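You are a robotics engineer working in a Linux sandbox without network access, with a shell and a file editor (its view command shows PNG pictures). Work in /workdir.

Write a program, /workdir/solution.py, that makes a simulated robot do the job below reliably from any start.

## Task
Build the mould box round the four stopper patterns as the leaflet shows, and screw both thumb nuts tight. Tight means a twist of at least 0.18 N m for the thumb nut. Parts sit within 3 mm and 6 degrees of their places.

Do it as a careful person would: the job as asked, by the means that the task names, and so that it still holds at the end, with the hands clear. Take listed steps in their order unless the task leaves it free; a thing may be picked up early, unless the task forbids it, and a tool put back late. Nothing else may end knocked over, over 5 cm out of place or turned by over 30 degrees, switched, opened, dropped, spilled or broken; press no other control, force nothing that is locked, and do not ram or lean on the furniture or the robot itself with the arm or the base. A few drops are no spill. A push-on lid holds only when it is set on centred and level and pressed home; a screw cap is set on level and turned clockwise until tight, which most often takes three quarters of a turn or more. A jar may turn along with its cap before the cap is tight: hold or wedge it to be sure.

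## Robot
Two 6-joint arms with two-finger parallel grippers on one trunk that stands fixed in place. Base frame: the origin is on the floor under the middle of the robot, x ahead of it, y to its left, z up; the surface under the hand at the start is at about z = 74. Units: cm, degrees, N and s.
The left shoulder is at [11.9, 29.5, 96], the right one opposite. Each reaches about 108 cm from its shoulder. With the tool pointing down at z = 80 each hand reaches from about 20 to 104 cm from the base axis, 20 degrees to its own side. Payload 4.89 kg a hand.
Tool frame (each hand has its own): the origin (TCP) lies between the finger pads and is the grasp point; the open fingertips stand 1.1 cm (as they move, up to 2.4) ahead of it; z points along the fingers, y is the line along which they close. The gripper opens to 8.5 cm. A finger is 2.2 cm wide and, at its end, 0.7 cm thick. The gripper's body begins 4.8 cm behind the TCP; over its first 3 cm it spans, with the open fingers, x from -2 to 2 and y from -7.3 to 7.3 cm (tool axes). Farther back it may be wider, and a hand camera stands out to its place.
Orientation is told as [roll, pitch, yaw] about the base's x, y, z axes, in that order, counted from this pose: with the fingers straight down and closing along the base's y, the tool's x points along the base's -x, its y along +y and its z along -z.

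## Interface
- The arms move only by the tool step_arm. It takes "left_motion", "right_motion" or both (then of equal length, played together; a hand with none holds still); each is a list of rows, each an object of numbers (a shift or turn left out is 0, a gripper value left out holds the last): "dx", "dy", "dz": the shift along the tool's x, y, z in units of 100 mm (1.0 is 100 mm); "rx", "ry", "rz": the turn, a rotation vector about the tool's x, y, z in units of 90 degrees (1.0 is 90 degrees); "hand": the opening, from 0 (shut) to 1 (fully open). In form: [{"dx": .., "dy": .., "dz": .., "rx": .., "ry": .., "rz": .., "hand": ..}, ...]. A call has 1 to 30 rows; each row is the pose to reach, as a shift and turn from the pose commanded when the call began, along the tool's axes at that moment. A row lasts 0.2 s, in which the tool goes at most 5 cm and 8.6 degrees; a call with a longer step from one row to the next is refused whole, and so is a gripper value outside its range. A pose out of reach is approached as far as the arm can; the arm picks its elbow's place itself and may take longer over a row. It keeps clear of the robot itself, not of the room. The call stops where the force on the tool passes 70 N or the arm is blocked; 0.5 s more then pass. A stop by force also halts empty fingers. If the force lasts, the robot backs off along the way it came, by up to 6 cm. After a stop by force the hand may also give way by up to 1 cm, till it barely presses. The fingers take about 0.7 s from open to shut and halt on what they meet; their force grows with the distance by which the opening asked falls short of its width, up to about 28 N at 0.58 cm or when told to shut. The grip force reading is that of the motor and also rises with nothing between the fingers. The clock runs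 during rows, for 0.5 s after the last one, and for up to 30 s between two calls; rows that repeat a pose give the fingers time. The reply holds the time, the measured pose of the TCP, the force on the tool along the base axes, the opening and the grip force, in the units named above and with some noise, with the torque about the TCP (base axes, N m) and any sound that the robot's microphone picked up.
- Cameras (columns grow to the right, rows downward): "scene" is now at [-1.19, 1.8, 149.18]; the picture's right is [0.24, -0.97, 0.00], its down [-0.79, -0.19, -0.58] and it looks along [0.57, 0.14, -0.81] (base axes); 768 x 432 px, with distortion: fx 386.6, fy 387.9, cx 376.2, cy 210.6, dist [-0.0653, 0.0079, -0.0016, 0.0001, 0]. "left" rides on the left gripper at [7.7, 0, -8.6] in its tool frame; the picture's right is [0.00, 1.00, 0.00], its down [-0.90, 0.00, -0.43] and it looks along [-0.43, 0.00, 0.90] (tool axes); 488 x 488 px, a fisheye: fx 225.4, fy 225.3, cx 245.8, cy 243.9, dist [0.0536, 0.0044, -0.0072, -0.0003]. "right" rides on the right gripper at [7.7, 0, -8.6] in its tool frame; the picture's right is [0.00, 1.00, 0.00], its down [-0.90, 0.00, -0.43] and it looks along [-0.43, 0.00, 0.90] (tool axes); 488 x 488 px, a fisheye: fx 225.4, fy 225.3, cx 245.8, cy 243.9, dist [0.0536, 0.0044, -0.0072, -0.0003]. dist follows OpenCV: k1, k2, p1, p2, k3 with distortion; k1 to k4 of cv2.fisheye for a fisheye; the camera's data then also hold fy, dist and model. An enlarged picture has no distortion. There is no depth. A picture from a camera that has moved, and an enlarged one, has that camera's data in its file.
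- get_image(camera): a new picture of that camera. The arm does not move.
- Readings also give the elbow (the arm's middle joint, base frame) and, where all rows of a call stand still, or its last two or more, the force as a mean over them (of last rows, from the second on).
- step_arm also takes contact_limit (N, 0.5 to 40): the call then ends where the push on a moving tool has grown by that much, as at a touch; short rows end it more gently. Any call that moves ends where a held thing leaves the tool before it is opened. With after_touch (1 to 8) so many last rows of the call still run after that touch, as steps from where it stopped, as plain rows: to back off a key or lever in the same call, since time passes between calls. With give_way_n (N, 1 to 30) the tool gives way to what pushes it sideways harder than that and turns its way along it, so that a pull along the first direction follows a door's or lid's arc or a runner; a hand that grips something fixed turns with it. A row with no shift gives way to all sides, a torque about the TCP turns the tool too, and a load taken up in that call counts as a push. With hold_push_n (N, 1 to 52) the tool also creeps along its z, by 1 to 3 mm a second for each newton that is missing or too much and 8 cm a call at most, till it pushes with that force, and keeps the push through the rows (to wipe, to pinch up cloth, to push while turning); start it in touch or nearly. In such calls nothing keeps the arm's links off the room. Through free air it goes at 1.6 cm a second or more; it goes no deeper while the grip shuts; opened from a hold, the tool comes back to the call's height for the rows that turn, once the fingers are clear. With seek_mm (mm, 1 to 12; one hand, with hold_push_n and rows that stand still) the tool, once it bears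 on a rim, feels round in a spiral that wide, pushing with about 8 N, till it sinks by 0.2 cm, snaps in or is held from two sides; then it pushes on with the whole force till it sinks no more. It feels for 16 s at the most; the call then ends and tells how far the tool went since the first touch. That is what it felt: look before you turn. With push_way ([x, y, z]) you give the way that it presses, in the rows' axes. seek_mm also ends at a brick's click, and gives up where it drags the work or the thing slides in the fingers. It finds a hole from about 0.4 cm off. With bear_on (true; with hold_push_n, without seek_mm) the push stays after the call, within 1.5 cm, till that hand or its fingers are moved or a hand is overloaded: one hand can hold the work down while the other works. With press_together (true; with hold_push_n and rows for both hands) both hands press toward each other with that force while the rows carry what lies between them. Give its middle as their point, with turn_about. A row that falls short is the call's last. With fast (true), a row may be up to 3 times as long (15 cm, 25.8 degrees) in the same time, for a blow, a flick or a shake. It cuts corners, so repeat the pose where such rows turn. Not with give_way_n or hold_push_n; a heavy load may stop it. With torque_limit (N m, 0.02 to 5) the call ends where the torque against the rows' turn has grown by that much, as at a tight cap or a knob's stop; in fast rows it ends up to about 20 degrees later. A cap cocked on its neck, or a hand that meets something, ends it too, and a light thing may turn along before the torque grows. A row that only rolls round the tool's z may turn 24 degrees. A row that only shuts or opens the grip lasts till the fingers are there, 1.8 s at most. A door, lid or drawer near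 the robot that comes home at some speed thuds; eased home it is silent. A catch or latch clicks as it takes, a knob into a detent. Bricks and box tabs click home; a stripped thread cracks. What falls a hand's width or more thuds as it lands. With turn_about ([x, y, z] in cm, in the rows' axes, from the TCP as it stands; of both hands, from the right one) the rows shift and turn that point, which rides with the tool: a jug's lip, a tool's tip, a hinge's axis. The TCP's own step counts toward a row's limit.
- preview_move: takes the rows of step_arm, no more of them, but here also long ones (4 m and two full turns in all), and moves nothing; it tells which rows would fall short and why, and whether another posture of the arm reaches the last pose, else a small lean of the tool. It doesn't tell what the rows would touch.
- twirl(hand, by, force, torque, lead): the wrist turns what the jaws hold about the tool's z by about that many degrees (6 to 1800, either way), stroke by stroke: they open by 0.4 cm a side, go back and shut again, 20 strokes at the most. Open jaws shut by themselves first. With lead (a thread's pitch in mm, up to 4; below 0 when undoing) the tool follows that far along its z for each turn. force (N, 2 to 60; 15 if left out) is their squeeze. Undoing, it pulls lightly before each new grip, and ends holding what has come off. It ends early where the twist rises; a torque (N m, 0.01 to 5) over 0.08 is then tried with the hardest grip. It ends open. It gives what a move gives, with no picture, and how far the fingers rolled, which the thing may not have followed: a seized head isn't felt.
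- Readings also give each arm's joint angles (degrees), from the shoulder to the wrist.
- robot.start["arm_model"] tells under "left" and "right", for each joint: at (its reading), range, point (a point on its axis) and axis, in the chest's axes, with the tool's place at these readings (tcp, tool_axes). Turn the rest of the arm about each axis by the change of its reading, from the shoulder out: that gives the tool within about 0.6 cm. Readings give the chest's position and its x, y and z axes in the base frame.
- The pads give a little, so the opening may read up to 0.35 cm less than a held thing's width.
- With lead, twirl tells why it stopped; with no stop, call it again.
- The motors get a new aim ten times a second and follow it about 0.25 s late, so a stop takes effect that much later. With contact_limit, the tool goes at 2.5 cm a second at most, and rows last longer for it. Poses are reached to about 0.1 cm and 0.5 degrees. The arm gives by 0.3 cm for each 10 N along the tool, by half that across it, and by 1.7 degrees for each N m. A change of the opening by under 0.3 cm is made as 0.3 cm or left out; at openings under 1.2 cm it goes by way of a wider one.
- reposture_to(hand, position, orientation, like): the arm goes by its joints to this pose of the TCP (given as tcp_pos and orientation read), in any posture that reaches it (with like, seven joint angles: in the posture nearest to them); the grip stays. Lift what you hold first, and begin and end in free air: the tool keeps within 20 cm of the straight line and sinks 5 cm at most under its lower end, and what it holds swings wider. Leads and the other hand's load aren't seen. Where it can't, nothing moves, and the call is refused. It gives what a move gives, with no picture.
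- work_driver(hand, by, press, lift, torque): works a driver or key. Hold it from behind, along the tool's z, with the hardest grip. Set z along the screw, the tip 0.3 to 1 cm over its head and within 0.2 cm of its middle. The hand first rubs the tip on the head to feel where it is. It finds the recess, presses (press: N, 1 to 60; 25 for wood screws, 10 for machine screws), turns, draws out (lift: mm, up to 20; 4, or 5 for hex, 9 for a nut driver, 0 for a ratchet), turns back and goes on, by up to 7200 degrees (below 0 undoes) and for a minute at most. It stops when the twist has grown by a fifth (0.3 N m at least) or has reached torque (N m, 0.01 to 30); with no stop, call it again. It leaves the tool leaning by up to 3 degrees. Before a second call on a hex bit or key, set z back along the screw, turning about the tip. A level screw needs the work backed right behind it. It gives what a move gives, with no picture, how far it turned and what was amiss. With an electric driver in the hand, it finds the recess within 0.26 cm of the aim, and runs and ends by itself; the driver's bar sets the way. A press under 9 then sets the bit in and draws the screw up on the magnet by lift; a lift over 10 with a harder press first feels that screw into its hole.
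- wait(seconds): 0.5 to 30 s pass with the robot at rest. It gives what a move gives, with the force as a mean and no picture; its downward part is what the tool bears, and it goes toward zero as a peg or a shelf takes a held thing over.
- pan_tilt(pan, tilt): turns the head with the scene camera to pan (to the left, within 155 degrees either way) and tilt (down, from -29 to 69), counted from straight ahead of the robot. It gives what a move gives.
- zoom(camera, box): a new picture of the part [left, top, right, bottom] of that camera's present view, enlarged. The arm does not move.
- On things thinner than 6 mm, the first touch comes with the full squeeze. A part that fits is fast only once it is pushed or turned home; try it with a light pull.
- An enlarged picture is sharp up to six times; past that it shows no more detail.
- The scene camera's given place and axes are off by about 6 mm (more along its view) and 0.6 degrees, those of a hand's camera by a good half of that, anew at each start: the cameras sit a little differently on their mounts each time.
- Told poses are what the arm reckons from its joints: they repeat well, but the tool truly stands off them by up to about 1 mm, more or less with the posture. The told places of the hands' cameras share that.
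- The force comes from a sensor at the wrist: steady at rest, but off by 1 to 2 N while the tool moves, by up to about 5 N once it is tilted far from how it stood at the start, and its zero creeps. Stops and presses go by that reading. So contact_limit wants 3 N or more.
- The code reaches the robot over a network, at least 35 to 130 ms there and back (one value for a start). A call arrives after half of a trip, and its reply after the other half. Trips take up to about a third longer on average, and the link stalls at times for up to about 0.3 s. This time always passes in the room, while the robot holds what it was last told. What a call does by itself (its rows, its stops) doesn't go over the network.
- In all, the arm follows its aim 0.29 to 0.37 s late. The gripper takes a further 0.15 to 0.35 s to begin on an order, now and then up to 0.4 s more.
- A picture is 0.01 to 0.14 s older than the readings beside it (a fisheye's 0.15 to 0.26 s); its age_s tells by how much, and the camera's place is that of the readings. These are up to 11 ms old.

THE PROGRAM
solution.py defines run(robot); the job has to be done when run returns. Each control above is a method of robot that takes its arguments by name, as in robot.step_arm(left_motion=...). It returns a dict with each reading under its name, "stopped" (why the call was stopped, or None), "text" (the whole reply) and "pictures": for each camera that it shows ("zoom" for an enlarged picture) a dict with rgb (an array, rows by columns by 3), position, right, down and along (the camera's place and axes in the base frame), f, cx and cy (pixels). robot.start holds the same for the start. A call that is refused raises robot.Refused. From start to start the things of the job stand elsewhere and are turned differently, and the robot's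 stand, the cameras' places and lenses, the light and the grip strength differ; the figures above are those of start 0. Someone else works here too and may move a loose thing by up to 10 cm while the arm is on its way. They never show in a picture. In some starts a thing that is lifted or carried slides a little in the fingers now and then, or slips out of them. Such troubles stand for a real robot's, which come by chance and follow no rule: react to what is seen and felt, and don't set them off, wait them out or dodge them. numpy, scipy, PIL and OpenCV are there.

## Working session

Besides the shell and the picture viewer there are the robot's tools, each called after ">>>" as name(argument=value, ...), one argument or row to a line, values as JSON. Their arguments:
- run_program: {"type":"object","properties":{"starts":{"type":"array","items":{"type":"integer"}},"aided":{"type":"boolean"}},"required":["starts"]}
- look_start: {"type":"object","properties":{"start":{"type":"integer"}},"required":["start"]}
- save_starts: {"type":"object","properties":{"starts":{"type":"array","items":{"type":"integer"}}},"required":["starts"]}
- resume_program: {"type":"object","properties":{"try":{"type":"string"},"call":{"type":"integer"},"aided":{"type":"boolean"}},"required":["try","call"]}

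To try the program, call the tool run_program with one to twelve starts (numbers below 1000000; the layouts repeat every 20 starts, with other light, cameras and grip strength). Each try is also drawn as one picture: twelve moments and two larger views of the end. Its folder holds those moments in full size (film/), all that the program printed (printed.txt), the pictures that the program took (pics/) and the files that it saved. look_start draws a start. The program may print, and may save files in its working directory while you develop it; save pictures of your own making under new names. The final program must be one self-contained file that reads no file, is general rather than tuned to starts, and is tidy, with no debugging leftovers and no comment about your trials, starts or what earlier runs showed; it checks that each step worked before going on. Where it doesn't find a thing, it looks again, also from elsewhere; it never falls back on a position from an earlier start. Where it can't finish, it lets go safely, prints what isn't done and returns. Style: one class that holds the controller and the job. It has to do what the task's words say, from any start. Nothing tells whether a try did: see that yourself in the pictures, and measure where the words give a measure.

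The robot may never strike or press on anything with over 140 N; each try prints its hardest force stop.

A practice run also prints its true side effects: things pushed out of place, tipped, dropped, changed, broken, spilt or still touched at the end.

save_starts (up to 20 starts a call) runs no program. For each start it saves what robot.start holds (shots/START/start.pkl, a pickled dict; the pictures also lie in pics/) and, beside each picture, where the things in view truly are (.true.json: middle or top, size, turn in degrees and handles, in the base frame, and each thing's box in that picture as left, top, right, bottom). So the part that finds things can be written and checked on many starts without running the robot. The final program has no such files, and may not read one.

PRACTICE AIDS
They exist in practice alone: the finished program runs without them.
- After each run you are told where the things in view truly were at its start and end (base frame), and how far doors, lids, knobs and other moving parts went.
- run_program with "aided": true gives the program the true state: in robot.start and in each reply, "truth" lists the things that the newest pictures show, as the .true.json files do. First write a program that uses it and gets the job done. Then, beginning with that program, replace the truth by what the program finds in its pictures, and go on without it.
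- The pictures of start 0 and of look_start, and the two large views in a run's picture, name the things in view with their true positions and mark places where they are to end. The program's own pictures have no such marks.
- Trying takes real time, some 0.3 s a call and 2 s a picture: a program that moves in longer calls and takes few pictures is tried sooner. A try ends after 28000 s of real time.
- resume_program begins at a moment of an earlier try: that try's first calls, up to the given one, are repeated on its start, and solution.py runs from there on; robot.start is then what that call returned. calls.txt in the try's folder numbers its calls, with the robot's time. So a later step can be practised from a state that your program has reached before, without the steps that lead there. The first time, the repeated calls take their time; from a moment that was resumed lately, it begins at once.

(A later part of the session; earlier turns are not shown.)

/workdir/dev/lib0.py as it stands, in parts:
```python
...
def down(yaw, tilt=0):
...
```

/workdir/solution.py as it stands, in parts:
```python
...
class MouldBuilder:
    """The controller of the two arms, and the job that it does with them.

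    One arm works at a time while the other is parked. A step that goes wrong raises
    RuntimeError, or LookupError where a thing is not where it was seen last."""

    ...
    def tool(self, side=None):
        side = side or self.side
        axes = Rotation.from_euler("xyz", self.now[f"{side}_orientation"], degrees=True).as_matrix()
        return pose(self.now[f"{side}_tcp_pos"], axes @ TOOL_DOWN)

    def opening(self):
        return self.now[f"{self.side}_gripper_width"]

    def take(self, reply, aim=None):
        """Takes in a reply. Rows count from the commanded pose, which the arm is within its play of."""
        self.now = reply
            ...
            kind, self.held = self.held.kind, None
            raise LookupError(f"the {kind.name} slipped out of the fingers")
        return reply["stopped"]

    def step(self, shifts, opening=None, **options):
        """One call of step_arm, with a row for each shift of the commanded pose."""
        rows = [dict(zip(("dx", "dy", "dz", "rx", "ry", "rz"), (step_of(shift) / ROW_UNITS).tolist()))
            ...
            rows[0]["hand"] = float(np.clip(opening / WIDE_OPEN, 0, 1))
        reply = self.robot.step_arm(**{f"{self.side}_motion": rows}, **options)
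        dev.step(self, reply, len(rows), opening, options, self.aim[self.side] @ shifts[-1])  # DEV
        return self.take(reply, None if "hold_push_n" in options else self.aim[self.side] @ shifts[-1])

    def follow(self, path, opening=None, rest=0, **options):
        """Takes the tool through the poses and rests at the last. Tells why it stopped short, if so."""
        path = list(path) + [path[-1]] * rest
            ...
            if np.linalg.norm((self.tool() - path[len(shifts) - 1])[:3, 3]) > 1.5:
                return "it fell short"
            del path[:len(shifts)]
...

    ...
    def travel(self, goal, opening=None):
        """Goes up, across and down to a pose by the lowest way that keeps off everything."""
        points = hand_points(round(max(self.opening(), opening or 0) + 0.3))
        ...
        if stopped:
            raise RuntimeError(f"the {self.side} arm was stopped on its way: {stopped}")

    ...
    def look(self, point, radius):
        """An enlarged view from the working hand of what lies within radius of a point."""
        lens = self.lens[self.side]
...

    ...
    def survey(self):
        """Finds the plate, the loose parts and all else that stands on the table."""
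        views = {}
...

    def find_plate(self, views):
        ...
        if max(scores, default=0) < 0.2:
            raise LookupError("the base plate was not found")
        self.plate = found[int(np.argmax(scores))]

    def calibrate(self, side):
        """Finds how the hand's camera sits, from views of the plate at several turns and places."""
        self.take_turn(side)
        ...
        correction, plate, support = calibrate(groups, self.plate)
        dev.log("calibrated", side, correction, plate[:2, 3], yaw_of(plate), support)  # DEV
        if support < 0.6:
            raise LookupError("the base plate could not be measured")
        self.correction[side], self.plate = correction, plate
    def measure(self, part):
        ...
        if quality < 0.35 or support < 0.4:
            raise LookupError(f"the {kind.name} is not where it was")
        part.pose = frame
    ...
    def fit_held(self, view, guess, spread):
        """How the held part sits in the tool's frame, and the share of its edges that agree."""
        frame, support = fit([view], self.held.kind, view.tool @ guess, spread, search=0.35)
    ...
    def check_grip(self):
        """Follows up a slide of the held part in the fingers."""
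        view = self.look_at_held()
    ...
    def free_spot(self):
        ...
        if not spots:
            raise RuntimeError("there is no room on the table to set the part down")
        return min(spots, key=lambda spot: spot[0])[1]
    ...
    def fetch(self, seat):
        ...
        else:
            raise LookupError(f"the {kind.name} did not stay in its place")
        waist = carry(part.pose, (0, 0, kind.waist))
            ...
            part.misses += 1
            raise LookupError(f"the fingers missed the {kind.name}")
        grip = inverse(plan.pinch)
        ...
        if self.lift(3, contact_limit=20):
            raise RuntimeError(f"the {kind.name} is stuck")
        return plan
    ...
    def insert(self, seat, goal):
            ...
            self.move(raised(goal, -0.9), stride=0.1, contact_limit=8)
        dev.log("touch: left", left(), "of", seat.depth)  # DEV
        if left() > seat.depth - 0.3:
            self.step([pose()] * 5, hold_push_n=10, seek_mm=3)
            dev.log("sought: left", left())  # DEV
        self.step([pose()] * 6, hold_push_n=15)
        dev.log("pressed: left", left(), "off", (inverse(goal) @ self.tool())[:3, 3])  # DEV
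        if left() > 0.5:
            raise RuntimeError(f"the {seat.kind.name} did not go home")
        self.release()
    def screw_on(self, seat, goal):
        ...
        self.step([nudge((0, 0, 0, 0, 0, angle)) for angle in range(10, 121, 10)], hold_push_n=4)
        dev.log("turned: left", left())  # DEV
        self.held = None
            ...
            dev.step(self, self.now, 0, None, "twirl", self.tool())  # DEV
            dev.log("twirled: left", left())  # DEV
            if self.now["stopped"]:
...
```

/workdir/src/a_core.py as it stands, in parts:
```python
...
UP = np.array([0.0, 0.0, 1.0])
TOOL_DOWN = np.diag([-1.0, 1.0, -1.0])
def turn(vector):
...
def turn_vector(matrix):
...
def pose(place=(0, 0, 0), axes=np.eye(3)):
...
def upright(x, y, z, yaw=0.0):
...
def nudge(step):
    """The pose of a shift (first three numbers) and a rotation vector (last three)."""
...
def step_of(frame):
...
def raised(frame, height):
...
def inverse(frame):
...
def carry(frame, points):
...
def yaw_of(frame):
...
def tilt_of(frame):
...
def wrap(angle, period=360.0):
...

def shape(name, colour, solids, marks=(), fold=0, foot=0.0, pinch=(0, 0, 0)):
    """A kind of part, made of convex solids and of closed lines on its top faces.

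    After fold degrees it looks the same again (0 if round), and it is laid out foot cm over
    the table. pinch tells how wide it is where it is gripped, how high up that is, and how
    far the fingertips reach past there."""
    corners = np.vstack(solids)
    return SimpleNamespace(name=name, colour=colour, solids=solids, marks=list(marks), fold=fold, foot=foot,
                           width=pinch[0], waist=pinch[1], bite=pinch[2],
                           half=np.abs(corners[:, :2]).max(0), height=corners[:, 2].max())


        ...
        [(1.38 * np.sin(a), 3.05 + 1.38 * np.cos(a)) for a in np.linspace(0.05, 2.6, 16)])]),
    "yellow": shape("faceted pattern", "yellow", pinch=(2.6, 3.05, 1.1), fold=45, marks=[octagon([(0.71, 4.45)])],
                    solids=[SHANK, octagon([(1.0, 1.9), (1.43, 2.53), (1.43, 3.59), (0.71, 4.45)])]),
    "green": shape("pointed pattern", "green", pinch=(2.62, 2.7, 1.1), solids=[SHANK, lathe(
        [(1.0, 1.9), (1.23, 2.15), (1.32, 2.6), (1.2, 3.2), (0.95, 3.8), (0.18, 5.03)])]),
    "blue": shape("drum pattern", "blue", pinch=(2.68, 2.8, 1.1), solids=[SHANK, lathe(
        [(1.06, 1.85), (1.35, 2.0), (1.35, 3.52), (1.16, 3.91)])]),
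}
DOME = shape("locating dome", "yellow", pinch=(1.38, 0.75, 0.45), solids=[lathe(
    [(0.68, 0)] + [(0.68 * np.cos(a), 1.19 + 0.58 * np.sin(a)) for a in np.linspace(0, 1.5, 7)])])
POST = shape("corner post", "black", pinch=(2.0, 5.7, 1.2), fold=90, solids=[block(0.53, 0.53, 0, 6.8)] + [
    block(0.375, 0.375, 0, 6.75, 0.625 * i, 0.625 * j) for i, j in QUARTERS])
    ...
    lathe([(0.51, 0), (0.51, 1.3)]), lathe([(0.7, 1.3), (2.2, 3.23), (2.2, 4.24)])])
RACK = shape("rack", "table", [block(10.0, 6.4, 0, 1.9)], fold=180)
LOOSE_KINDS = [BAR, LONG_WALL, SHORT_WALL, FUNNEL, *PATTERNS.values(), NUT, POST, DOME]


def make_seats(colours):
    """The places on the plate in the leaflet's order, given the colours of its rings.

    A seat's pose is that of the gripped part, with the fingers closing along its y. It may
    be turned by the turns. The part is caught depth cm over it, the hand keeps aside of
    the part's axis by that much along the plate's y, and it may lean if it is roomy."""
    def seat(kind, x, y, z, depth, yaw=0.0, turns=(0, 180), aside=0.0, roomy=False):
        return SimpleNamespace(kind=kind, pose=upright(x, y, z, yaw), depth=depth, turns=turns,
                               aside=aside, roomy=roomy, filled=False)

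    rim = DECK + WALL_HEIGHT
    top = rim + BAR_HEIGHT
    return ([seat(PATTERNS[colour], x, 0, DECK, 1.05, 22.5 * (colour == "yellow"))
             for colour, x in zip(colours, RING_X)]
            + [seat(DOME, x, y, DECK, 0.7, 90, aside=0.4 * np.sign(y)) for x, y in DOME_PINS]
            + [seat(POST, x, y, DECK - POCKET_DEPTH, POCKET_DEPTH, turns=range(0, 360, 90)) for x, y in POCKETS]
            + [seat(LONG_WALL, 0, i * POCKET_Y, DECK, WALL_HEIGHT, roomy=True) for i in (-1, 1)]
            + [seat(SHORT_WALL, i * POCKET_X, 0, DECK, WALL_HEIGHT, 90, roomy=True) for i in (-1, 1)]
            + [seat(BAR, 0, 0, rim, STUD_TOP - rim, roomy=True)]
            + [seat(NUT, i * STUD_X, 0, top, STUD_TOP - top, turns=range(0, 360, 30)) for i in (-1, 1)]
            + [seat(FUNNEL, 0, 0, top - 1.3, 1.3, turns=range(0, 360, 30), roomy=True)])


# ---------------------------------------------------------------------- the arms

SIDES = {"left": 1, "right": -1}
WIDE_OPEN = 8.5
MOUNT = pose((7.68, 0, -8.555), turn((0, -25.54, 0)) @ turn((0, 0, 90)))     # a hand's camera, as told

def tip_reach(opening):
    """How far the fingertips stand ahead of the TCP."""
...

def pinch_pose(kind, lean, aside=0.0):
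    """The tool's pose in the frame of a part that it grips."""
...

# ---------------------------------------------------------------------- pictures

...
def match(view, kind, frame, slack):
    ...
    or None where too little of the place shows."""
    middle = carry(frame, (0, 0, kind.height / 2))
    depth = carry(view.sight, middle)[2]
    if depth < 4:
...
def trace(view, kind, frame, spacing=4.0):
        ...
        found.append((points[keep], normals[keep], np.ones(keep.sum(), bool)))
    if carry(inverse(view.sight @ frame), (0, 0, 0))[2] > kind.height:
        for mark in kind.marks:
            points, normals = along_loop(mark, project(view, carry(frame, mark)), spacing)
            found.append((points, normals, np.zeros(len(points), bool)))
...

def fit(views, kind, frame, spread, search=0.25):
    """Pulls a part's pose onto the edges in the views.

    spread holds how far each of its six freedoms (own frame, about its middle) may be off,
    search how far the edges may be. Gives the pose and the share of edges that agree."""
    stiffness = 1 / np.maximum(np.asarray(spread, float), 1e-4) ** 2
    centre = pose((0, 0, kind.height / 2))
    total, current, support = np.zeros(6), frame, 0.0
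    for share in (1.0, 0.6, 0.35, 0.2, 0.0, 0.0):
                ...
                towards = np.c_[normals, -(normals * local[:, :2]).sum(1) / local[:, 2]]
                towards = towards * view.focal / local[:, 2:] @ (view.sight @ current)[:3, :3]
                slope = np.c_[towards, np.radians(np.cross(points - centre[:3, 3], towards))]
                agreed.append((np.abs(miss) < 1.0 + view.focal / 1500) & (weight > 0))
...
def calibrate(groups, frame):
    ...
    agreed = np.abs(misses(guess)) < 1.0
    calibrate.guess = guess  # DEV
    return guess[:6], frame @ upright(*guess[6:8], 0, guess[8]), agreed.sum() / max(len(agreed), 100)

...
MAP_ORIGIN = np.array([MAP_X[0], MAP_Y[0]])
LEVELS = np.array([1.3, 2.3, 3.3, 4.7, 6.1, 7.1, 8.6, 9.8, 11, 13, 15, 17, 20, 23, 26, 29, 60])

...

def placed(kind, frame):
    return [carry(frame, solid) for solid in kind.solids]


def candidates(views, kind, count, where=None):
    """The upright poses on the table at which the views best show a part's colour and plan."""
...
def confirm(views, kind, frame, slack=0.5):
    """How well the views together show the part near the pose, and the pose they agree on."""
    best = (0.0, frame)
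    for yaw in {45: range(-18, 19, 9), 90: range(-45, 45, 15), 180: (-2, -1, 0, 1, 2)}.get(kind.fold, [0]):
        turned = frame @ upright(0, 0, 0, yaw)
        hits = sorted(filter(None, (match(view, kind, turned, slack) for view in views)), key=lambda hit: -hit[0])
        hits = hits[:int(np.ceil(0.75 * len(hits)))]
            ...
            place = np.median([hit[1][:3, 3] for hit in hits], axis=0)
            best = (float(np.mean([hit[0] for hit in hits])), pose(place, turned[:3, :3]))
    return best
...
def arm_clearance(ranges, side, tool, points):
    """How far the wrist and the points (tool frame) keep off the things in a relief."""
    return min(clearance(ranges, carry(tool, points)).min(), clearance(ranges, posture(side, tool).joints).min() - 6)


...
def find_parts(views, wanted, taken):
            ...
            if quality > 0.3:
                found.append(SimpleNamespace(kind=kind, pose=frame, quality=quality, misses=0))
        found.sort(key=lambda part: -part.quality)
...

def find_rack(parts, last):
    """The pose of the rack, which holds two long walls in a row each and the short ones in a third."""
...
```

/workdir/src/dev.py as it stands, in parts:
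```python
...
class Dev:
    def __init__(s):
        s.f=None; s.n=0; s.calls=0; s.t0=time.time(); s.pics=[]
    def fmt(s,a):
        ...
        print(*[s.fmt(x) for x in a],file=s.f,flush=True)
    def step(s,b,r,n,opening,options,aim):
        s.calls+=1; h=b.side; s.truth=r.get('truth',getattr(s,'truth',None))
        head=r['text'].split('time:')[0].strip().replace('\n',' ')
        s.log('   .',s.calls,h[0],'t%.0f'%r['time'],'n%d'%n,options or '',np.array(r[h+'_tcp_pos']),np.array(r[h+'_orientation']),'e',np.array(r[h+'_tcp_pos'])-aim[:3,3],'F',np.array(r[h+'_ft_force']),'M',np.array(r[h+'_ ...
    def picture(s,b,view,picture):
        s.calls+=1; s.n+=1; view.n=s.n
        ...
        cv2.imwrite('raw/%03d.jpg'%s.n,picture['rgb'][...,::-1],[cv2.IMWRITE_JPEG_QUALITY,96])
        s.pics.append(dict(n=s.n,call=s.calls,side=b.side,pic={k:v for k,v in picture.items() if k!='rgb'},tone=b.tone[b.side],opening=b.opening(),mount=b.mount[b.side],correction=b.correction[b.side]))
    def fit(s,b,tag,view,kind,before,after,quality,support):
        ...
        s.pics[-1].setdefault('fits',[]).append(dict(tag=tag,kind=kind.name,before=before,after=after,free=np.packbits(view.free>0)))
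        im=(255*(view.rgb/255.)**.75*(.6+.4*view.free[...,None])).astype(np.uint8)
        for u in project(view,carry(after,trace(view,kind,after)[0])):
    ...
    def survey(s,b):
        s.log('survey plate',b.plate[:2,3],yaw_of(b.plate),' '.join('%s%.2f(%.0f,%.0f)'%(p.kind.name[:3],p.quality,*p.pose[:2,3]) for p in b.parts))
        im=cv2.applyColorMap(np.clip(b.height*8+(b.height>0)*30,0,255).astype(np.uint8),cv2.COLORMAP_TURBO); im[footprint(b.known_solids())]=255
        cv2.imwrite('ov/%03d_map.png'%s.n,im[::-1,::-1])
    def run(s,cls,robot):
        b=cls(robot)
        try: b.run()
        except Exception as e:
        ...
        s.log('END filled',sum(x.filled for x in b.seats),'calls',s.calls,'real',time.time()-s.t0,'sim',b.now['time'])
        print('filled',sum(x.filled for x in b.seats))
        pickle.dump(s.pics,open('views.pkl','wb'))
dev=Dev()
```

```bash
cd /workdir; cp -r src src_v1; python - <<'E'
import re
s=open('src/a_core.py').read()
def rep(a,b,n=1):
    global s
    assert s.count(a)==n,(a,s.count(a))
    s=s.replace(a,b)

# ---- kit
rep('''def shape(name, colour, solids, marks=(), fold=0, foot=0.0, pinch=(0, 0, 0)):
    """A kind of part, made of convex solids and of closed lines on its top faces.

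    After fold degrees it looks the same again (0 if round), and it is laid out foot cm over
    the table. pinch tells how wide it is where it is gripped, how high up that is, and how
    far the fingertips reach past there."""
    corners = np.vstack(solids)
    return SimpleNamespace(name=name, colour=colour, solids=solids, marks=list(marks), fold=fold, foot=foot,
                           width=pinch[0], waist=pinch[1], bite=pinch[2],
                           half=np.abs(corners[:, :2]).max(0), height=corners[:, 2].max())
''','''def shape(name, colour, solids, marks=(), fold=0, foot=0.0, pinch=(0, 0, 0), rests=(0, 87)):
    """A kind of part, made of convex solids and of closed lines on its top and bottom faces.

    After fold degrees it looks the same again (0 if round), and it is laid out foot cm over
    the table. pinch tells how wide it is where it is gripped, how high up that is, and how
    far the fingertips reach past there. rests are the tilts at which it may lie after a fall."""
    corners = np.vstack(solids)
    half, height = np.abs(corners[:, :2]).max(0), corners[:, 2].max()
    return SimpleNamespace(name=name, colour=colour, solids=solids, corners=corners, marks=list(marks), fold=fold,
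                           foot=foot, rests=rests, width=pinch[0], waist=pinch[1], bite=pinch[2], half=half,
                           height=height, size=max(half[0], height / 2), flat=fold == 180, ends_alike=fold >= 90)


def wall(name, half, pinch):
    return shape(name, "white", [block(half, 0.205, 0, WALL_HEIGHT)], fold=180, foot=0.5, pinch=pinch,
                 marks=[rectangle(half, 0.205, z) for z in (0, WALL_HEIGHT)], rests=(0, 20, 38, 54, 67, 79, 90))
''')
rep('''marks=[octagon([(0.71, 4.45)])],
                    solids=''','''marks=[octagon([(0.71, 4.45)])],
                    rests=(0, 87, 180), solids=''')
rep('''rests=(0, 87, 180), solids=[SHANK, octagon([(1.0, 1.9), (1.43, 2.53), (1.43, 3.59), (0.71, 4.45)])]),''',
'''solids=[SHANK, octagon([(1.0, 1.9), (1.43, 2.53), (1.43, 3.59), (0.71, 4.45)])],
                    rests=(0, 87, 180)),''')
rep('''pinch=(2.68, 2.8, 1.1), solids=''','''pinch=(2.68, 2.8, 1.1), rests=(0, 87, 180), solids=''')
rep('''pinch=(1.38, 0.75, 0.45), solids=''','''pinch=(1.38, 0.75, 0.45), rests=(0, 90), solids=''')
a=s.index('POST = shape('); b=s.index('RACK = shape(')
s=s[:a]+'''POST = shape("corner post", "black", pinch=(2.0, 5.7, 1.2), fold=90, rests=(0, 90), solids=[
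    block(0.5, 0.5, 0, 7.0)] + [block(0.375, 0.375, 0, 7.0, 0.625 * i, 0.625 * j, bevel=0.15) for i, j in QUARTERS])
LONG_WALL = wall("long wall", 7.91, pinch=(0.4, 4.9, 1.1))
SHORT_WALL = wall("short wall", 3.61, pinch=(0.4, 5.3, 0.7))
WALLS = (LONG_WALL, SHORT_WALL)
BAR = shape("clamp bar", "blue", [block(12.79, 1.405, 0, BAR_HEIGHT)], pinch=(2.8, 0.5, 0.8), fold=180, foot=1.2,
            marks=[circle(radius, z, x) for z in (0, BAR_HEIGHT) for radius, x in
                   ((0.7, 0), (0.48, -STUD_X), (0.48, STUD_X))], rests=(0, 45, 90))
NUT = shape("thumb nut", "yellow", pinch=(2.72, 0.9, 0.55), rests=(0, 90, 180),
            marks=[circle(0.44, 1.39), circle(0.75, 0)],
            solids=[lathe([(0.75, 0), (0.75, 0.39)]), lathe([(1.41, 0.39), (1.41, 1.32), (1.34, 1.39)])])
FUNNEL = shape("funnel", "orange", pinch=(4.38, 3.75, 1.0), rests=(0, 62, 180), marks=[circle(2.07, 4.24)],
               solids=[lathe([(0.51, 0), (0.51, 1.3)]), lathe([(0.7, 1.3), (2.2, 3.23), (2.2, 4.24)])])
'''+s[b:]
rep('''LOOSE_KINDS = [BAR, LONG_WALL, SHORT_WALL, FUNNEL, *PATTERNS.values(), NUT, POST, DOME]
''','''LOOSE_KINDS = [BAR, LONG_WALL, SHORT_WALL, FUNNEL, *PATTERNS.values(), NUT, POST, DOME]


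def placed(kind, frame):
    return [carry(frame, solid) for solid in kind.solids]


def middle_of(kind, frame):
    return carry(frame, (0, 0, kind.height / 2))


def heights(kind, frame):
    return carry(frame, kind.corners)[:, 2]


def turned(kind, vector):
    """A turn about the part's middle, in its own frame."""
    return pose((0, 0, kind.height / 2), turn(vector)) @ pose((0, 0, -kind.height / 2))


def on_table(kind, frame):
    return raised(frame, TABLE - heights(kind, frame).min())


def misfit(kind, first, second):
    """How far apart two poses of a part put its middle, and the angle between their z."""
    angle = tilt_of(inverse(first) @ second)
    return (float(np.linalg.norm(middle_of(kind, first) - middle_of(kind, second))),
            min(angle, 180 - angle) if kind.ends_alike else angle)
''')
rep('''def placed(kind, frame):
    return [carry(frame, solid) for solid in kind.solids]


def candidates''','''def candidates''')

# ---- grips
a=s.index('def pinch_pose('); b=s.index('# ---------------------------------------------------------------------- pictures')
s=s[:a]+'''# ---------------------------------------------------------------------- grips


def pinch_pose(kind, slant, pitch=0.0, aside=0.0):
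    """The tool's pose in the frame of a part that it grips.

    Both are tipped about the closing line: the part by pitch, and the tool by slant. A slanting
    hand grips near the pads' lower corner, and a part on its side is gripped well off its foot."""
    corner = 0.7 * np.clip(slant / 30, -1, 1)
    waist = max(kind.waist, 1.1) if 45 < abs(pitch) < 135 else kind.waist
    pad = np.array([corner + aside, 0, tip_reach(kind.width) - kind.bite])
    return hand_pose((0, 0, waist), 0, pitch + slant) @ pose(-pad)


def edge_pinch(kind):
    """The tool's pose in the frame of a flat part that it grips by its long edges, near one end."""
    place = (min(kind.half[0] - 0.7, 5.0), tip_reach(kind.height) - kind.half[1] + 0.05, kind.height / 2)
    return pose(place, turn((90, 0, 0)))


def fingertips(opening):
    return rectangle(1.1, opening / 2 + 0.7, tip_reach(opening))


def grasps(kind, frame):
    """The ways to grip a part where it rests, the handiest first.

    spin turns its frame so that the fingers close along y, or along z if they take it by its
    edges. steps counts how often it has to be laid down before it can be brought upright."""
    flips = [pose(), turned(kind, (180, 0, 0))][:1 + kind.ends_alike]
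    found = []
    for flip, angle in product(flips, range(0, 360, kind.fold or 15)):
        spin = flip @ upright(0, 0, 0, angle)
        up = (frame @ spin)[2, :3]
        if kind.flat and up[1] > 0.6:
            found.append(SimpleNamespace(spin=spin, edgewise=True, width=kind.height, slant=0, pitch=0, steps=1,
                                         cost=12 + 10 * (1 - up[1])))
        if abs(up[1]) < (0.75 if kind.flat else 0.14):
            pitch = np.degrees(np.arctan2(-up[0], up[2]))
            for slant in range(-45, 46, 15):
                steps = int((abs(wrap(pitch + slant)) + 38) // 90)
                found.append(SimpleNamespace(spin=spin, edgewise=False, width=kind.width, slant=slant, pitch=pitch,
                                             steps=steps, cost=7 * steps + abs(slant) / 10 + 10 * up[1] ** 2))
    return sorted(found, key=lambda grasp: grasp.cost)


def squared(kind, frame):
    """The pose that a part takes between the pads: turned about its waist till its y is level, if it nearly is."""
    if abs(frame[2, 1]) > 0.14:
        return frame
    waist = carry(frame, (0, 0, kind.waist))
    swing = turn(np.degrees(frame[2, 1]) * np.cross(UP, frame[:3, 1]))
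    return pose(waist, swing) @ pose(-waist) @ frame


def gripping_pose(kind, frame, grasp, pinch):
    """The part's pose as it is gripped and the tool's, with the fingertips kept off what the part lies on."""
    frame = squared(kind, frame @ grasp.spin)
    ground = heights(kind, frame).min()
    ground = ground if ground > TABLE + 1.5 else TABLE
    sunk = ground + (0.05 if grasp.edgewise else 0.15) - carry(frame @ pinch, fingertips(grasp.width))[:, 2].min()
    return frame, raised(frame @ pinch, max(sunk, 0))


def drawn_back(tool, distance):
    """The tool drawn off a part, as near to straight up as its fingers allow."""
    way = UP - tool[2, 1] * tool[:3, 1]
    return pose(distance * way / way[2]) @ tool


def meeting(kind, giver, taker, grip):
    """Where two slanting hands meet to pass on a flat part that the giver holds by its edges.

    Gives the giver's pose, and the taker's in the frame of the held part."""
    options = []
    for flip, roll, yaw in product((0, 180), (-45, 45), range(0, 360, 15)):
        side_up = turned(kind, (flip, 0, 0))
        pinch = side_up @ pose((min(edge_pinch(kind)[0, 3] - 4.6, 0), 0, 0)) @ pinch_pose(kind, 0)
        frame = upright(58, 0, TABLE + 28, yaw) @ pose(axes=turn((roll, 0, 0))) @ side_up
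        tools = {giver: frame @ inverse(grip), taker: frame @ pinch}
        if all(tool[2, 2] < -0.5 and tool[1, 2] * SIDES[side] < -0.45 and reachable(side, tool)
               for side, tool in tools.items()):
            options.append((sum(strain(side, tool) for side, tool in tools.items()), tools[giver], pinch))
    if not options:
        raise RuntimeError(f"the hands cannot pass the {kind.name} on")
    return min(options, key=lambda option: option[0])[1:]


def threading(kind, depth):
    """The poses, in its seat's frame, by which a wall enters its two slots one end after the other."""
    half, poses = kind.half[0], []
    for inward, first, second in ((0.15, 0.45, 1.5), (0.15, -0.6, 0.45), (-0.04, -0.6, 0.45),
                                  (-0.1, -0.6, -0.3), (0, -0.9, -0.9)):
        slope = np.degrees(np.arcsin((second - first) / (2 * half)))
        poses.append(pose((inward - half, 0, depth + first), turn((0, -slope, 0))) @ pose((half, 0, 0)))
    return poses


'''+s[b:]

# ---- trace marks top / bottom
rep('''    if carry(inverse(view.sight @ frame), (0, 0, 0))[2] > kind.height:
        for mark in kind.marks:
            points''','''    eye = inverse(view.sight @ frame)[2, 3]
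    for mark in kind.marks:
        if eye > kind.height if mark[0, 2] > 0 else eye < 0:
            points''')
rep('''    middle = carry(frame, (0, 0, kind.height / 2))
    depth''','''    middle = middle_of(kind, frame)
    depth''')

# ---- fit
rep('''def fit(views, kind, frame, spread, search=0.25):
    """Pulls a part's pose onto the edges in the views.

    spread holds how far each of its six freedoms (own frame, about its middle) may be off,
    search how far the edges may be. Gives the pose and the share of edges that agree."""''',
'''def fit(views, kind, frame, spread, search=0.25, base_axes=False):
    """Pulls a part's pose onto the edges in the views.

    spread holds how far each of its six freedoms (about its middle, in its own or the base's axes)
    may be off, search how far the edges may be. Gives the pose and the share of edges that agree."""''')
rep('''    centre = pose((0, 0, kind.height / 2))
    total''','''    centre = pose((0, 0, kind.height / 2), frame[:3, :3].T if base_axes else np.eye(3))
    total''')
rep('''@ (view.sight @ current)[:3, :3]
                slope = np.c_[towards, np.radians(np.cross(points - centre[:3, 3], towards))]''',
'''@ (view.sight @ current @ centre)[:3, :3]
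                slope = np.c_[towards, np.radians(np.cross(carry(inverse(centre), points), towards))]''')
rep('''LEVELS = np.array([1.3, 2.3,''','''LEVELS = np.array([1.3, 1.95, 2.3,''')
rep('''    best = (0.0, frame)
    for yaw in {45: range(-18, 19, 9), 90: range(-45, 45, 15), 180: (-2, -1, 0, 1, 2)}.get(kind.fold, [0]):
        turned = frame @ upright(0, 0, 0, yaw)
        hits = sorted(filter(None, (match(view, kind, turned, slack) for view in views)), key=lambda hit: -hit[0])''',
'''    best, yaws = (0.0, frame), {45: range(-18, 19, 9), 90: range(-45, 45, 15), 180: (-2, -1, 0, 1, 2)}
    for yaw in yaws.get(kind.fold, [0]) if tilt_of(frame) < 10 else [0]:
        trial = frame @ upright(0, 0, 0, yaw)
        hits = sorted(filter(None, (match(view, kind, trial, slack) for view in views)), key=lambda hit: -hit[0])''')
rep('''pose(place, turned[:3, :3]))''','''pose(place, trial[:3, :3]))''')
rep('''    """How far the wrist and the points (tool frame) keep off the things in a relief."""
    return min(clearance(ranges, carry(tool, points)).min(), clearance(ranges, posture(side, tool).joints).min() - 6)
''','''    """How far the wrist and the points (tool frame) keep off the things in a relief, and the hand off the table."""
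    joints, spread = posture(side, tool).joints, carry(tool, points)
    return min(clearance(ranges, spread).min(), clearance(ranges, joints).min() - 6,
               spread[points[:, 2] < -3, 2].min() - TABLE, joints[:, 2].min() - 6 - TABLE)
''')
rep('''found.append(SimpleNamespace(kind=kind, pose=frame, quality=quality, misses=0))''','''found.append(SimpleNamespace(kind=kind, pose=frame, quality=quality))''')
a=s.index('def find_rack(')
s=s[:a]+'''def find_rack(parts):
    """The solids of the rack, which holds two long walls in a row each and the short ones in a third."""
    long = [part.pose for part in parts if part.kind is LONG_WALL]
    short = [part.pose for part in parts if part.kind is SHORT_WALL]
    if len(long) < 2 or not short:
        return []
    middle = min(long, key=lambda frame: gap(frame, short[0]))
    return placed(RACK, pose((*middle[:2, 3], TABLE), middle[:3, :3]))


def patches(views, kind, count):
    """The places on the table at which the views best show a patch of a part's colour and size."""
    evidence = colour_map(views, kind.colour, TABLE + np.array([0.4, 1.2, 2.2]))
    reach = min(kind.size, 4.0) / CELL
    response = ndimage.gaussian_filter(evidence, 0.6 * reach) - ndimage.gaussian_filter(evidence, 1.8 * reach)
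    peaks = np.argwhere((response == ndimage.maximum_filter(response, int(2 * reach) + 3)) & (response > 0.03))
    return [MAP_ORIGIN + CELL * peak for peak in sorted(peaks, key=lambda peak: -response[tuple(peak)])[:count]]


def triangulate(views, kind, frame, slack):
    """How well the views show the part turned as in the pose, and the pose shifted to where their rays meet."""
    curvature, qualities = 0.002 * np.eye(3), []
    pull = curvature @ middle_of(kind, frame)
    for view in views:
        hit = match(view, kind, frame, slack)
        if hit and hit[0] > 0:
            eye = inverse(view.sight)[:3, 3]
            ray = middle_of(kind, hit[1]) - eye
            across = hit[0] ** 2 * (np.eye(3) - np.outer(ray, ray) / (ray @ ray))
            curvature, pull = curvature + across, pull + across @ eye
            qualities.append(hit[0])
    shift = np.linalg.solve(curvature, pull) - middle_of(kind, frame)
    return sum(qualities) / len(views), pose(shift) @ frame


def lying_poses(views, kind, place):
    """For each of a part's rests, the poses near a place that fit the views best."""
    slack, poses = 1.2 + kind.size / 3, []
    for tilt in kind.rests:
        plain = not kind.fold and tilt in (0, 180)
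        period = kind.fold if tilt in (0, 180) or (kind.ends_alike and tilt == 90) else 360
        period = 180 if kind is POST and tilt else period
        trials = [triangulate(views, kind, on_table(kind, upright(*place, 0, yaw) @ turned(kind, (tilt, 0, 0))), slack)
                  for yaw in ([0] if plain else np.arange(0, period, min(50 / kind.size, 15)))]
        best = max(range(len(trials)), key=lambda index: trials[index][0])
        poses.append(trials[best])
        if period == 360:
            poses.append(trials[(best + len(trials) // 2) % len(trials)])
    return [frame for quality, frame in poses if quality > max(0.15, 0.6 * max(pair[0] for pair in poses))]


def locate(views, kind):
    """The pose of a part that may have fallen, or None if the views do not show one."""
    found = []
    for place in patches(views, kind, 4):
        spot = np.r_[place, TABLE + 1]
        near = [view for view in views if pick_pixels(view.free, project(view, circle(1, spot[2], *place))[None]).any()]
        near = sorted(near, key=lambda view: np.linalg.norm(inverse(view.sight)[:3, 3] - spot))[:4]
        for frame in lying_poses(near, kind, place) if near else []:
            aloft = heights(kind, frame).min() - TABLE
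            if aloft < 0.8 and not kind.flat:
                frame, spread = on_table(kind, frame), (0.5, 0.5, 0.03, 1.0, 1.0, 10)
            else:
                spread = (0.5, 0.5, 0.5, 8, 8, 8)
            for search in (0.7, 0.25):
                frame, support = fit(near, kind, frame, spread, search, base_axes=True)
            hits = [hit[0] for hit in (match(view, kind, frame, 0.05) for view in near) if hit]
            dev.log("   rest", kind.name, middle_of(kind, frame), "tilt", tilt_of(frame), "yaw", yaw_of(frame), "aloft", aloft, heights(kind, frame).min() - TABLE, "q", np.array(hits), "sup", support)  # DEV
            if hits and np.mean(hits) > 0.35 and support > 0.45 and -0.5 < heights(kind, frame).min() - TABLE < 9:
                found.append((np.mean(hits) + support, frame))
    return max(found, key=lambda option: option[0])[1] if found else None
'''
rep('''    calibrate.guess = guess  # DEV\n''','')
open('src/a_core.py','w').write(s)
E
cat > src/b_job.py <<'E'


# ---------------------------------------------------------------------- the job

SURVEY_LANES = {"left": (54, 34, 14), "right": (-42, -23, -4)}
SURVEY_STOPS = ((44, 0), (61, 0), (77, 0), (80, 20))    # x and lean
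SURVEY_Z = 108.0
CLEAR_Z = TABLE + 11.5      # over every loose thing
ROW_UNITS = np.array([10, 10, 10, 90, 90, 90])
PLAY = np.array([0.1, 0.1, 0.1, 0.35, 0.35, 0.35])
GAPE = 1.4                  # how much wider than a part the fingers open
PITCH = 1.0                 # mm, of the studs' thread
NUT_GAP = 0.2               # left under each nut till both are on
SNUG, TIGHT = 0.06, 0.26    # N m
ATTEMPTS = 10


class MouldBuilder:
    """The controller of the two arms, and the job that it does with them.

    One arm works at a time while the other is parked. A step that goes wrong raises
    RuntimeError, or LookupError where a thing is not where it was seen last."""

    def __init__(self, robot):
        self.robot, self.now = robot, robot.start
        self.side = "right"
        self.lens = {side: robot.start["pictures"][side] for side in SIDES}
        self.bias = {side: np.zeros(3) for side in SIDES}
        self.aim = {side: self.tool(side) for side in SIDES}
        self.correction = {side: np.zeros(6) for side in SIDES}
        self.tone = {side: np.array([0.19, -0.18, 4.5]) for side in SIDES}
        self.plate = self.height = self.held = None
        self.trail = None       # where the part in work was last
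        self.seats, self.parts, self.rack, self.failed_grips = [], [], [], []
        self.tight = False

    # ------------------------------------------------------------------ moving

    def tool(self, side=None):
        side = side or self.side
        axes = Rotation.from_euler("xyz", self.now[f"{side}_orientation"], degrees=True).as_matrix()
        return pose(self.now[f"{side}_tcp_pos"] + self.bias[side], axes @ TOOL_DOWN)

    def opening(self):
        return self.now[f"{self.side}_gripper_width"]

    def take(self, reply, aim=None):
        """Takes in a reply. Rows count from the commanded pose, which the arm is within its play of."""
        start, self.now = self.tool()[:3, 3], reply
        if aim is None or reply["stopped"]:
            self.aim[self.side] = self.tool()
        else:
            miss = step_of(inverse(aim) @ self.tool())
            self.aim[self.side] = aim @ nudge(miss - 0.7 * np.clip(miss, -PLAY, PLAY))
        if self.held:
            way = self.tool()[:3, 3] - start
            self.trail = start + way * max(0.5, 1 - 6 / (np.linalg.norm(way) + 1e-6))
            if self.opening() < 0.2 or "left the tool" in (reply["stopped"] or ""):
                kind, self.held = self.held.kind, None
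                raise LookupError(f"the {kind.name} slipped out of the fingers")
        return reply["stopped"]

    def step(self, shifts, opening=None, **options):
        """One call of step_arm, with a row for each shift of the commanded pose."""
        rows = [dict(zip(("dx", "dy", "dz", "rx", "ry", "rz"), (step_of(shift) / ROW_UNITS).tolist()))
                for shift in shifts]
        if opening is not None:
            rows[0]["hand"] = float(np.clip(opening / WIDE_OPEN, 0, 1))
        reply = self.robot.step_arm(**{f"{self.side}_motion": rows}, **options)
        dev.step(self, reply, len(rows), options, self.aim[self.side] @ shifts[-1])  # DEV
        return self.take(reply, None if "hold_push_n" in options else self.aim[self.side] @ shifts[-1])

    def follow(self, path, opening=None, rest=0, **options):
        """Takes the tool through the poses and rests at the last. Tells why it stopped short, if so."""
        path = list(path) + [path[-1]] * rest
        while path:
            aim = self.aim[self.side]
            path[:1] = between(self.side, aim, path[0], stride=4.9)
            shifts = list(takewhile(lambda shift: np.linalg.norm(turn_vector(shift)) < 165,
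                                    (inverse(aim) @ tool for tool in path[:30])))
            stopped = self.step(shifts, opening, **options)
            if stopped:
                return stopped
            if np.linalg.norm((self.tool() - path[len(shifts) - 1])[:3, 3]) > 1.5:
                return "it fell short"
            del path[:len(shifts)]
        return None

    def move(self, goal, stride=4.0, **options):
        path = between(self.side, self.aim[self.side], goal, stride)
        return self.follow([pulled_in(self.side, tool) for tool in path], **options)

    def lift(self, height, stride=0.6, **options):
        return self.move(drawn_back(self.aim[self.side], height), stride, **options)

    def press(self, force, rows=6, **options):
        """Pushes straight down with a force."""
        self.step([pose()] * rows, hold_push_n=force, push_way=(-self.tool()[2, :3]).tolist(), **options)

    def set_opening(self, opening):
        self.step([pose()], opening)

    def built_solids(self):
        return placed(STUDS, self.plate) + [solid for seat in self.seats if seat.filled
                                            for solid in placed(seat.kind, self.plate @ seat.pose)]

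    def loose_solids(self, but=None):
        return [solid for part in self.parts if part is not but for solid in placed(part.kind, part.pose)]

    def held_solids(self):
        return placed(self.held.kind, self.tool() @ self.held.grip) if self.held else []

    def known_solids(self, but=None):
        return self.loose_solids(but) + self.built_solids() + placed(PLATE, self.plate) + self.rack

    def hand_and_load(self, opening):
        """Points all over the hand and what it holds, in the tool frame."""
        load = placed(self.held.kind, self.held.grip) if self.held else []
        return np.vstack([hand_points(round(opening + 0.3))] + [edge_points(solid) for solid in load])

    def travel(self, goal, opening=None):
        """Goes up, across and down to a pose by the lowest way that keeps off everything."""
        if self.height is None:
            path = route(self.side, self.aim[self.side], goal, SURVEY_Z, 0)
        else:
            path = best_route(relief(self.height, self.known_solids()), self.side, self.aim[self.side], goal,
                              self.hand_and_load(max(self.opening(), opening or 0)))
        if opening is not None and self.tool()[2, 3] < CLEAR_Z + 2:
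            rise = sum(gap(tool, path[0]) < 0.1 for tool in path)
            stopped = self.follow(path[:rise]) or self.follow(path[rise - 1:], opening, rest=3)
        else:
            stopped = self.follow(path, opening, rest=3)
        if stopped:
            raise RuntimeError(f"the {self.side} arm was stopped on its way: {stopped}")

    def park(self):
        self.travel(hand_pose((42, 62 * SIDES[self.side], SURVEY_Z), 0))

    def take_turn(self, side):
        if self.side != side:
            self.park()
        self.side = side

    # ------------------------------------------------------------------ looking

    def look(self, point, radius):
        """An enlarged view from the working hand of what lies within radius of a point."""
        lens = self.lens[self.side]
        x, y, z = carry(inverse(self.tool() @ MOUNT), point)
        angle = np.arctan2(np.hypot(x, y), z)
        middle = (lens["cx"], lens["cy"]) + lens["f"] * angle * np.array([x, y]) / max(np.hypot(x, y), 1e-6)
        half = int(np.clip(lens["f"] * np.arctan2(radius, np.linalg.norm([x, y, z])), 41, 125))
        left, top = (int(np.clip(place, half + 40, len(lens["rgb"]) - half - 40)) - half for place in middle)
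        box = [left, top, left + 2 * half, top + 2 * half]
        picture = self.robot.zoom(camera=self.side, box=box)["pictures"]["zoom"]
        tone = table_tone(picture["rgb"])
        if tone is not None:
            self.tone[self.side] = tone
        view = make_view(picture, self.tone[self.side], self.opening(), self.correction[self.side])
        drift = 0.15 * np.clip((view.tool - self.tool())[:3, 3], -0.2, 0.2)
        self.bias[self.side] += drift
        self.aim[self.side] = pose(drift) @ self.aim[self.side]
        dev.picture(self, view, picture)  # DEV
        return view

    def scan(self):
        """Views of the whole table, each arm's of its own half."""
        views = {side: [] for side in SIDES}
        for side in SIDES:
            self.take_turn(side)
            self.travel(hand_pose((SURVEY_STOPS[0][0], SURVEY_LANES[side][0], SURVEY_Z), 0), WIDE_OPEN)
            for lane, y in enumerate(SURVEY_LANES[side]):
                for x, lean in SURVEY_STOPS[::-1] if lane % 2 else SURVEY_STOPS:
                    if self.move(hand_pose((x, y, SURVEY_Z), 0, lean), rest=1) is None:
                        views[side].append(self.look((x + 3 + 0.8 * lean, y, TABLE), 30))
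        return views

    def views_round(self, point, radius):
        """Views of a place from four sides."""
        if not self.held and point[1] * SIDES[self.side] < -12:
            self.take_turn(other_side(self.side))
        views = []
        for i, j in QUARTERS:
            x = np.clip(point[0] + 7, 48, 68) + 9 * i
            self.travel(hand_pose((x, point[1] + 9 * j, TABLE + 27), 0, 20 * (point[0] - x > 15)),
                        None if self.held else WIDE_OPEN)
            views.append(hide(self.look(point, radius), self.held_solids()))
        return views

    def survey(self):
        """Finds the plate, the loose parts and all else that stands on the table."""
        views = self.scan()
        everything = views["left"] + views["right"]
        found = candidates(everything, PLATE, 4)
        scores = [ring_colours(everything, frame).max(0).min() for frame in found]
        if max(scores, default=0) < 0.2:
            raise LookupError("the base plate was not found")
        self.plate = found[int(np.argmax(scores))]
        for side in reversed(SIDES):
            self.calibrate(side)
            for view in views[side]:
                view.sight = inverse(view.told @ nudge(self.correction[side]))
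        self.seats = make_seats(read_rings(everything, self.plate))
        self.parts = find_parts(everything, Counter(seat.kind.name for seat in self.seats), placed(PLATE, self.plate))
        self.rack = find_rack(self.parts)
        self.height = carve(everything, self.known_solids())
        dev.survey(self)  # DEV

    def calibrate(self, side):
        """Finds how the hand's camera sits, from views of the plate at several turns and places."""
        self.take_turn(side)
        middle, groups = carry(self.plate, (0, 0, DECK)), []
        heading = np.degrees(np.arctan2(middle[1] - 42 * SIDES[side], middle[0] - 6)) + 12 * SIDES[side]
        for shift, turns in (((0, 11, 31), [0]), ((0, 0, 31), (-120, 0, 120)), ((0, 0, 14), (120, 0, -120)),
                             ((0, -11, 31), [0])):
            groups.append([])
            for angle in turns:
                if self.move(hand_pose(middle + turn((0, 0, heading)) @ shift, heading + angle), rest=3) is None:
                    groups[-1].append(hide(self.look(middle, 15), placed(STUDS, self.plate)))
        correction, plate, support = calibrate(groups, self.plate)
        dev.log("calibrated", side, correction, plate[:2, 3], yaw_of(plate), support)  # DEV
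        if support < 0.6:
            raise LookupError("the base plate could not be measured")
        self.correction[side], self.plate = correction, plate

    def measure(self, part):
        """Measures a loose part from where the hand is. Tells whether it is about where it was thought to be."""
        kind, before = part.kind, part.pose
        view = self.look(middle_of(kind, before), max(6.5, kind.size + 2))
        quality, frame = confirm([view], kind, before, slack=1.0)
        if tilt_of(before) < 10:
            spread = (0.5, 0.5, 0.6 * (kind is FUNNEL), 3 * (kind in WALLS), 0, 8 * bool(kind.fold))
        else:
            spread = (0.5, 0.5, 0, 0, 0, 8 * (tilt_of(before) < 170 or bool(kind.fold)))
        frame, support = fit([view], kind, frame, spread, search=0.35, base_axes=tilt_of(before) >= 10)
        dev.fit(self, "part", view, kind, before, frame, quality, support)  # DEV
        if quality < 0.35 or support < 0.4:
            raise LookupError(f"the {kind.name} is not where it was")
        part.pose = frame
        return misfit(kind, before, frame)[0] < 0.7 and np.linalg.norm(turn_vector(inverse(before) @ frame)) < 8

    def measure_plate(self, seat):
        """Measures the plate from over a seat. Tells whether it is about where it was."""
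        middle = carry(self.plate, (0.6 * seat.pose[0, 3], 0.6 * seat.pose[1, 3], DECK))
        view = hide(self.look(middle, 14), self.built_solids() + self.held_solids())
        level = upright(*self.plate[:2, 3], TABLE, yaw_of(self.plate))
        frame, support = fit([view], PLATE, level, (0.5, 0.5, 0.1, 0, 0, 2), search=0.5)
        dev.fit(self, "plate", view, PLATE, self.plate, frame, 0, support)  # DEV
        if support > 0.55:
            self.plate = frame
        return support > 0.55

    def find_plate_again(self):
        """Looks for the plate round where it was."""
        views, fits = self.views_round(self.plate[:3, 3], 24), []
        for frame in [self.plate] + candidates(views, PLATE, 3):
            frame = frame @ upright(0, 0, 0, 180 * (abs(wrap(yaw_of(frame) - yaw_of(self.plate))) > 90))
            for search in (1.5, 0.5):
                frame, support = fit(views, PLATE, frame, (2, 2, 0, 0, 0, 5), search)
            fits.append((support, frame))
        support, frame = max(fits, key=lambda option: option[0])
        dev.log("plate again", frame[:3, 3], yaw_of(frame), support)  # DEV
        if support < 0.3:
            raise LookupError("the base plate was not found again")
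        self.plate = frame

    def find_again(self, kind):
        """Looks for a part round where it was last, else over the whole table, and then from close by."""
        def locate_in(views):
            others = self.loose_solids() + self.built_solids() + placed(PLATE, self.plate) * (kind in WALLS)
            views = [hide(view, others) for view in views]
            return dev.located(self, views, kind, locate(views, kind))  # DEV
            return locate(views, kind)

        for near in [self.trail, None][self.trail is None:]:
            frame = locate_in(sum(self.scan().values(), []) if near is None else self.views_round(near, 20))
            if frame is not None:
                frame = locate_in(self.views_round(middle_of(kind, frame), kind.size + 3))
            if frame is not None:
                self.parts.append(SimpleNamespace(kind=kind, pose=frame))
                break
        self.trail = None

    def look_at_held(self):
        kind = self.held.kind
        if kind.flat and not self.held.edgewise:
            return self.look(carry(self.tool(), (0.55 * kind.half[0], 0, 2)), 0.7 * kind.half[0] + 2)
        return self.look(middle_of(kind, self.tool() @ self.held.grip), max(4.0, kind.size + 0.5))

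    def fit_held(self, view, guess, spread):
        """How the held part sits in the tool's frame, and the share of its edges that agree."""
        frame, support = fit([view], self.held.kind, view.tool @ guess, spread, search=0.35)
        dev.fit(self, "held", view, self.held.kind, view.tool @ guess, frame, 0, support)  # DEV
        return inverse(view.tool) @ frame, support

    def note_grip(self, standing):
        """Measures the part between the fingers, which may still stand where its height is known."""
        view = self.look_at_held()
        spread = (0.1, 0.2, 0.003, 0.3, 0.1, 0.5) if standing else (0.1, 0.2, 0.1, 1.5, 1.5, 0.5)
        grip, support = self.fit_held(view, self.held.grip, spread)
        if support > 0.5:
            self.held.grip = grip
        self.held.seen, _ = self.fit_held(view, self.held.grip, slide_spread(self.held.kind))

    def check_grip(self):
        """Follows up a slide of the held part in the fingers."""
        view, spread = self.look_at_held(), slide_spread(self.held.kind)
        _, still = self.fit_held(view, self.held.seen, spread / 60)
        seen, support = self.fit_held(view, self.held.seen, spread)
        if support < 0.5:
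            frame, wider = fit([view], self.held.kind, view.tool @ self.held.seen, 3 * spread, search=1.0)
            seen, support = (inverse(view.tool) @ frame, wider) if wider > support else (seen, support)
        if support > max(0.5, still + 0.2):
            dev.log("SLIDE", step_of(inverse(self.held.seen) @ seen))  # DEV
            self.held.askew |= tilt_of(inverse(self.held.seen) @ seen) > 2.5
            self.held.grip = seen @ inverse(self.held.seen) @ self.held.grip
            self.held.seen = seen

    def inspect(self, seat, gap_left=0.0):
        """Tells whether the part sits in its seat, looking from a second side if the first view leaves doubt."""
        kind, frame, views = seat.kind, raised(self.plate @ seat.pose, gap_left), []
        for shift, play in ((None, 0.06), ((0, 6, 0), 0.2), ((0, -12, 0), 0.2)):
            if shift is None:
                self.lift(max(CLEAR_Z + 4 - self.tool()[2, 3], 4), stride=2, rest=3)
            else:
                self.travel(self.aim[self.side] @ pose(shift))
            views.append(self.look(middle_of(kind, frame), max(5.0, kind.size + 2)))
            seen, support = fit(views, kind, frame, (play, play, 0.4, 2, 2, 2 * bool(kind.fold)))
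            dev.fit(self, "seated", views[-1], kind, frame, seen, 0, support)  # DEV
            distance, angle = misfit(kind, frame, seen)
            if support > 0.6 and distance < 0.27 and angle < 5:
                return True
        return False

    # ------------------------------------------------------------------ planning

    def place_option(self, seat, side, grasp):
        """The cost, the pose on the plate and the pinch with which the arm best seats a part after a grasp.

        The pose is None where the part has to be laid down again first."""
        kind, options = seat.kind, []
        if grasp.edgewise:
            return 0, None, edge_pinch(kind)
        direct = grasp.steps == 0 and (seat.roomy or abs(grasp.pitch) + abs(grasp.slant) < 10)
        for angle in seat.turns if direct else ():
            spot = seat.pose @ upright(0, 0, 0, angle)
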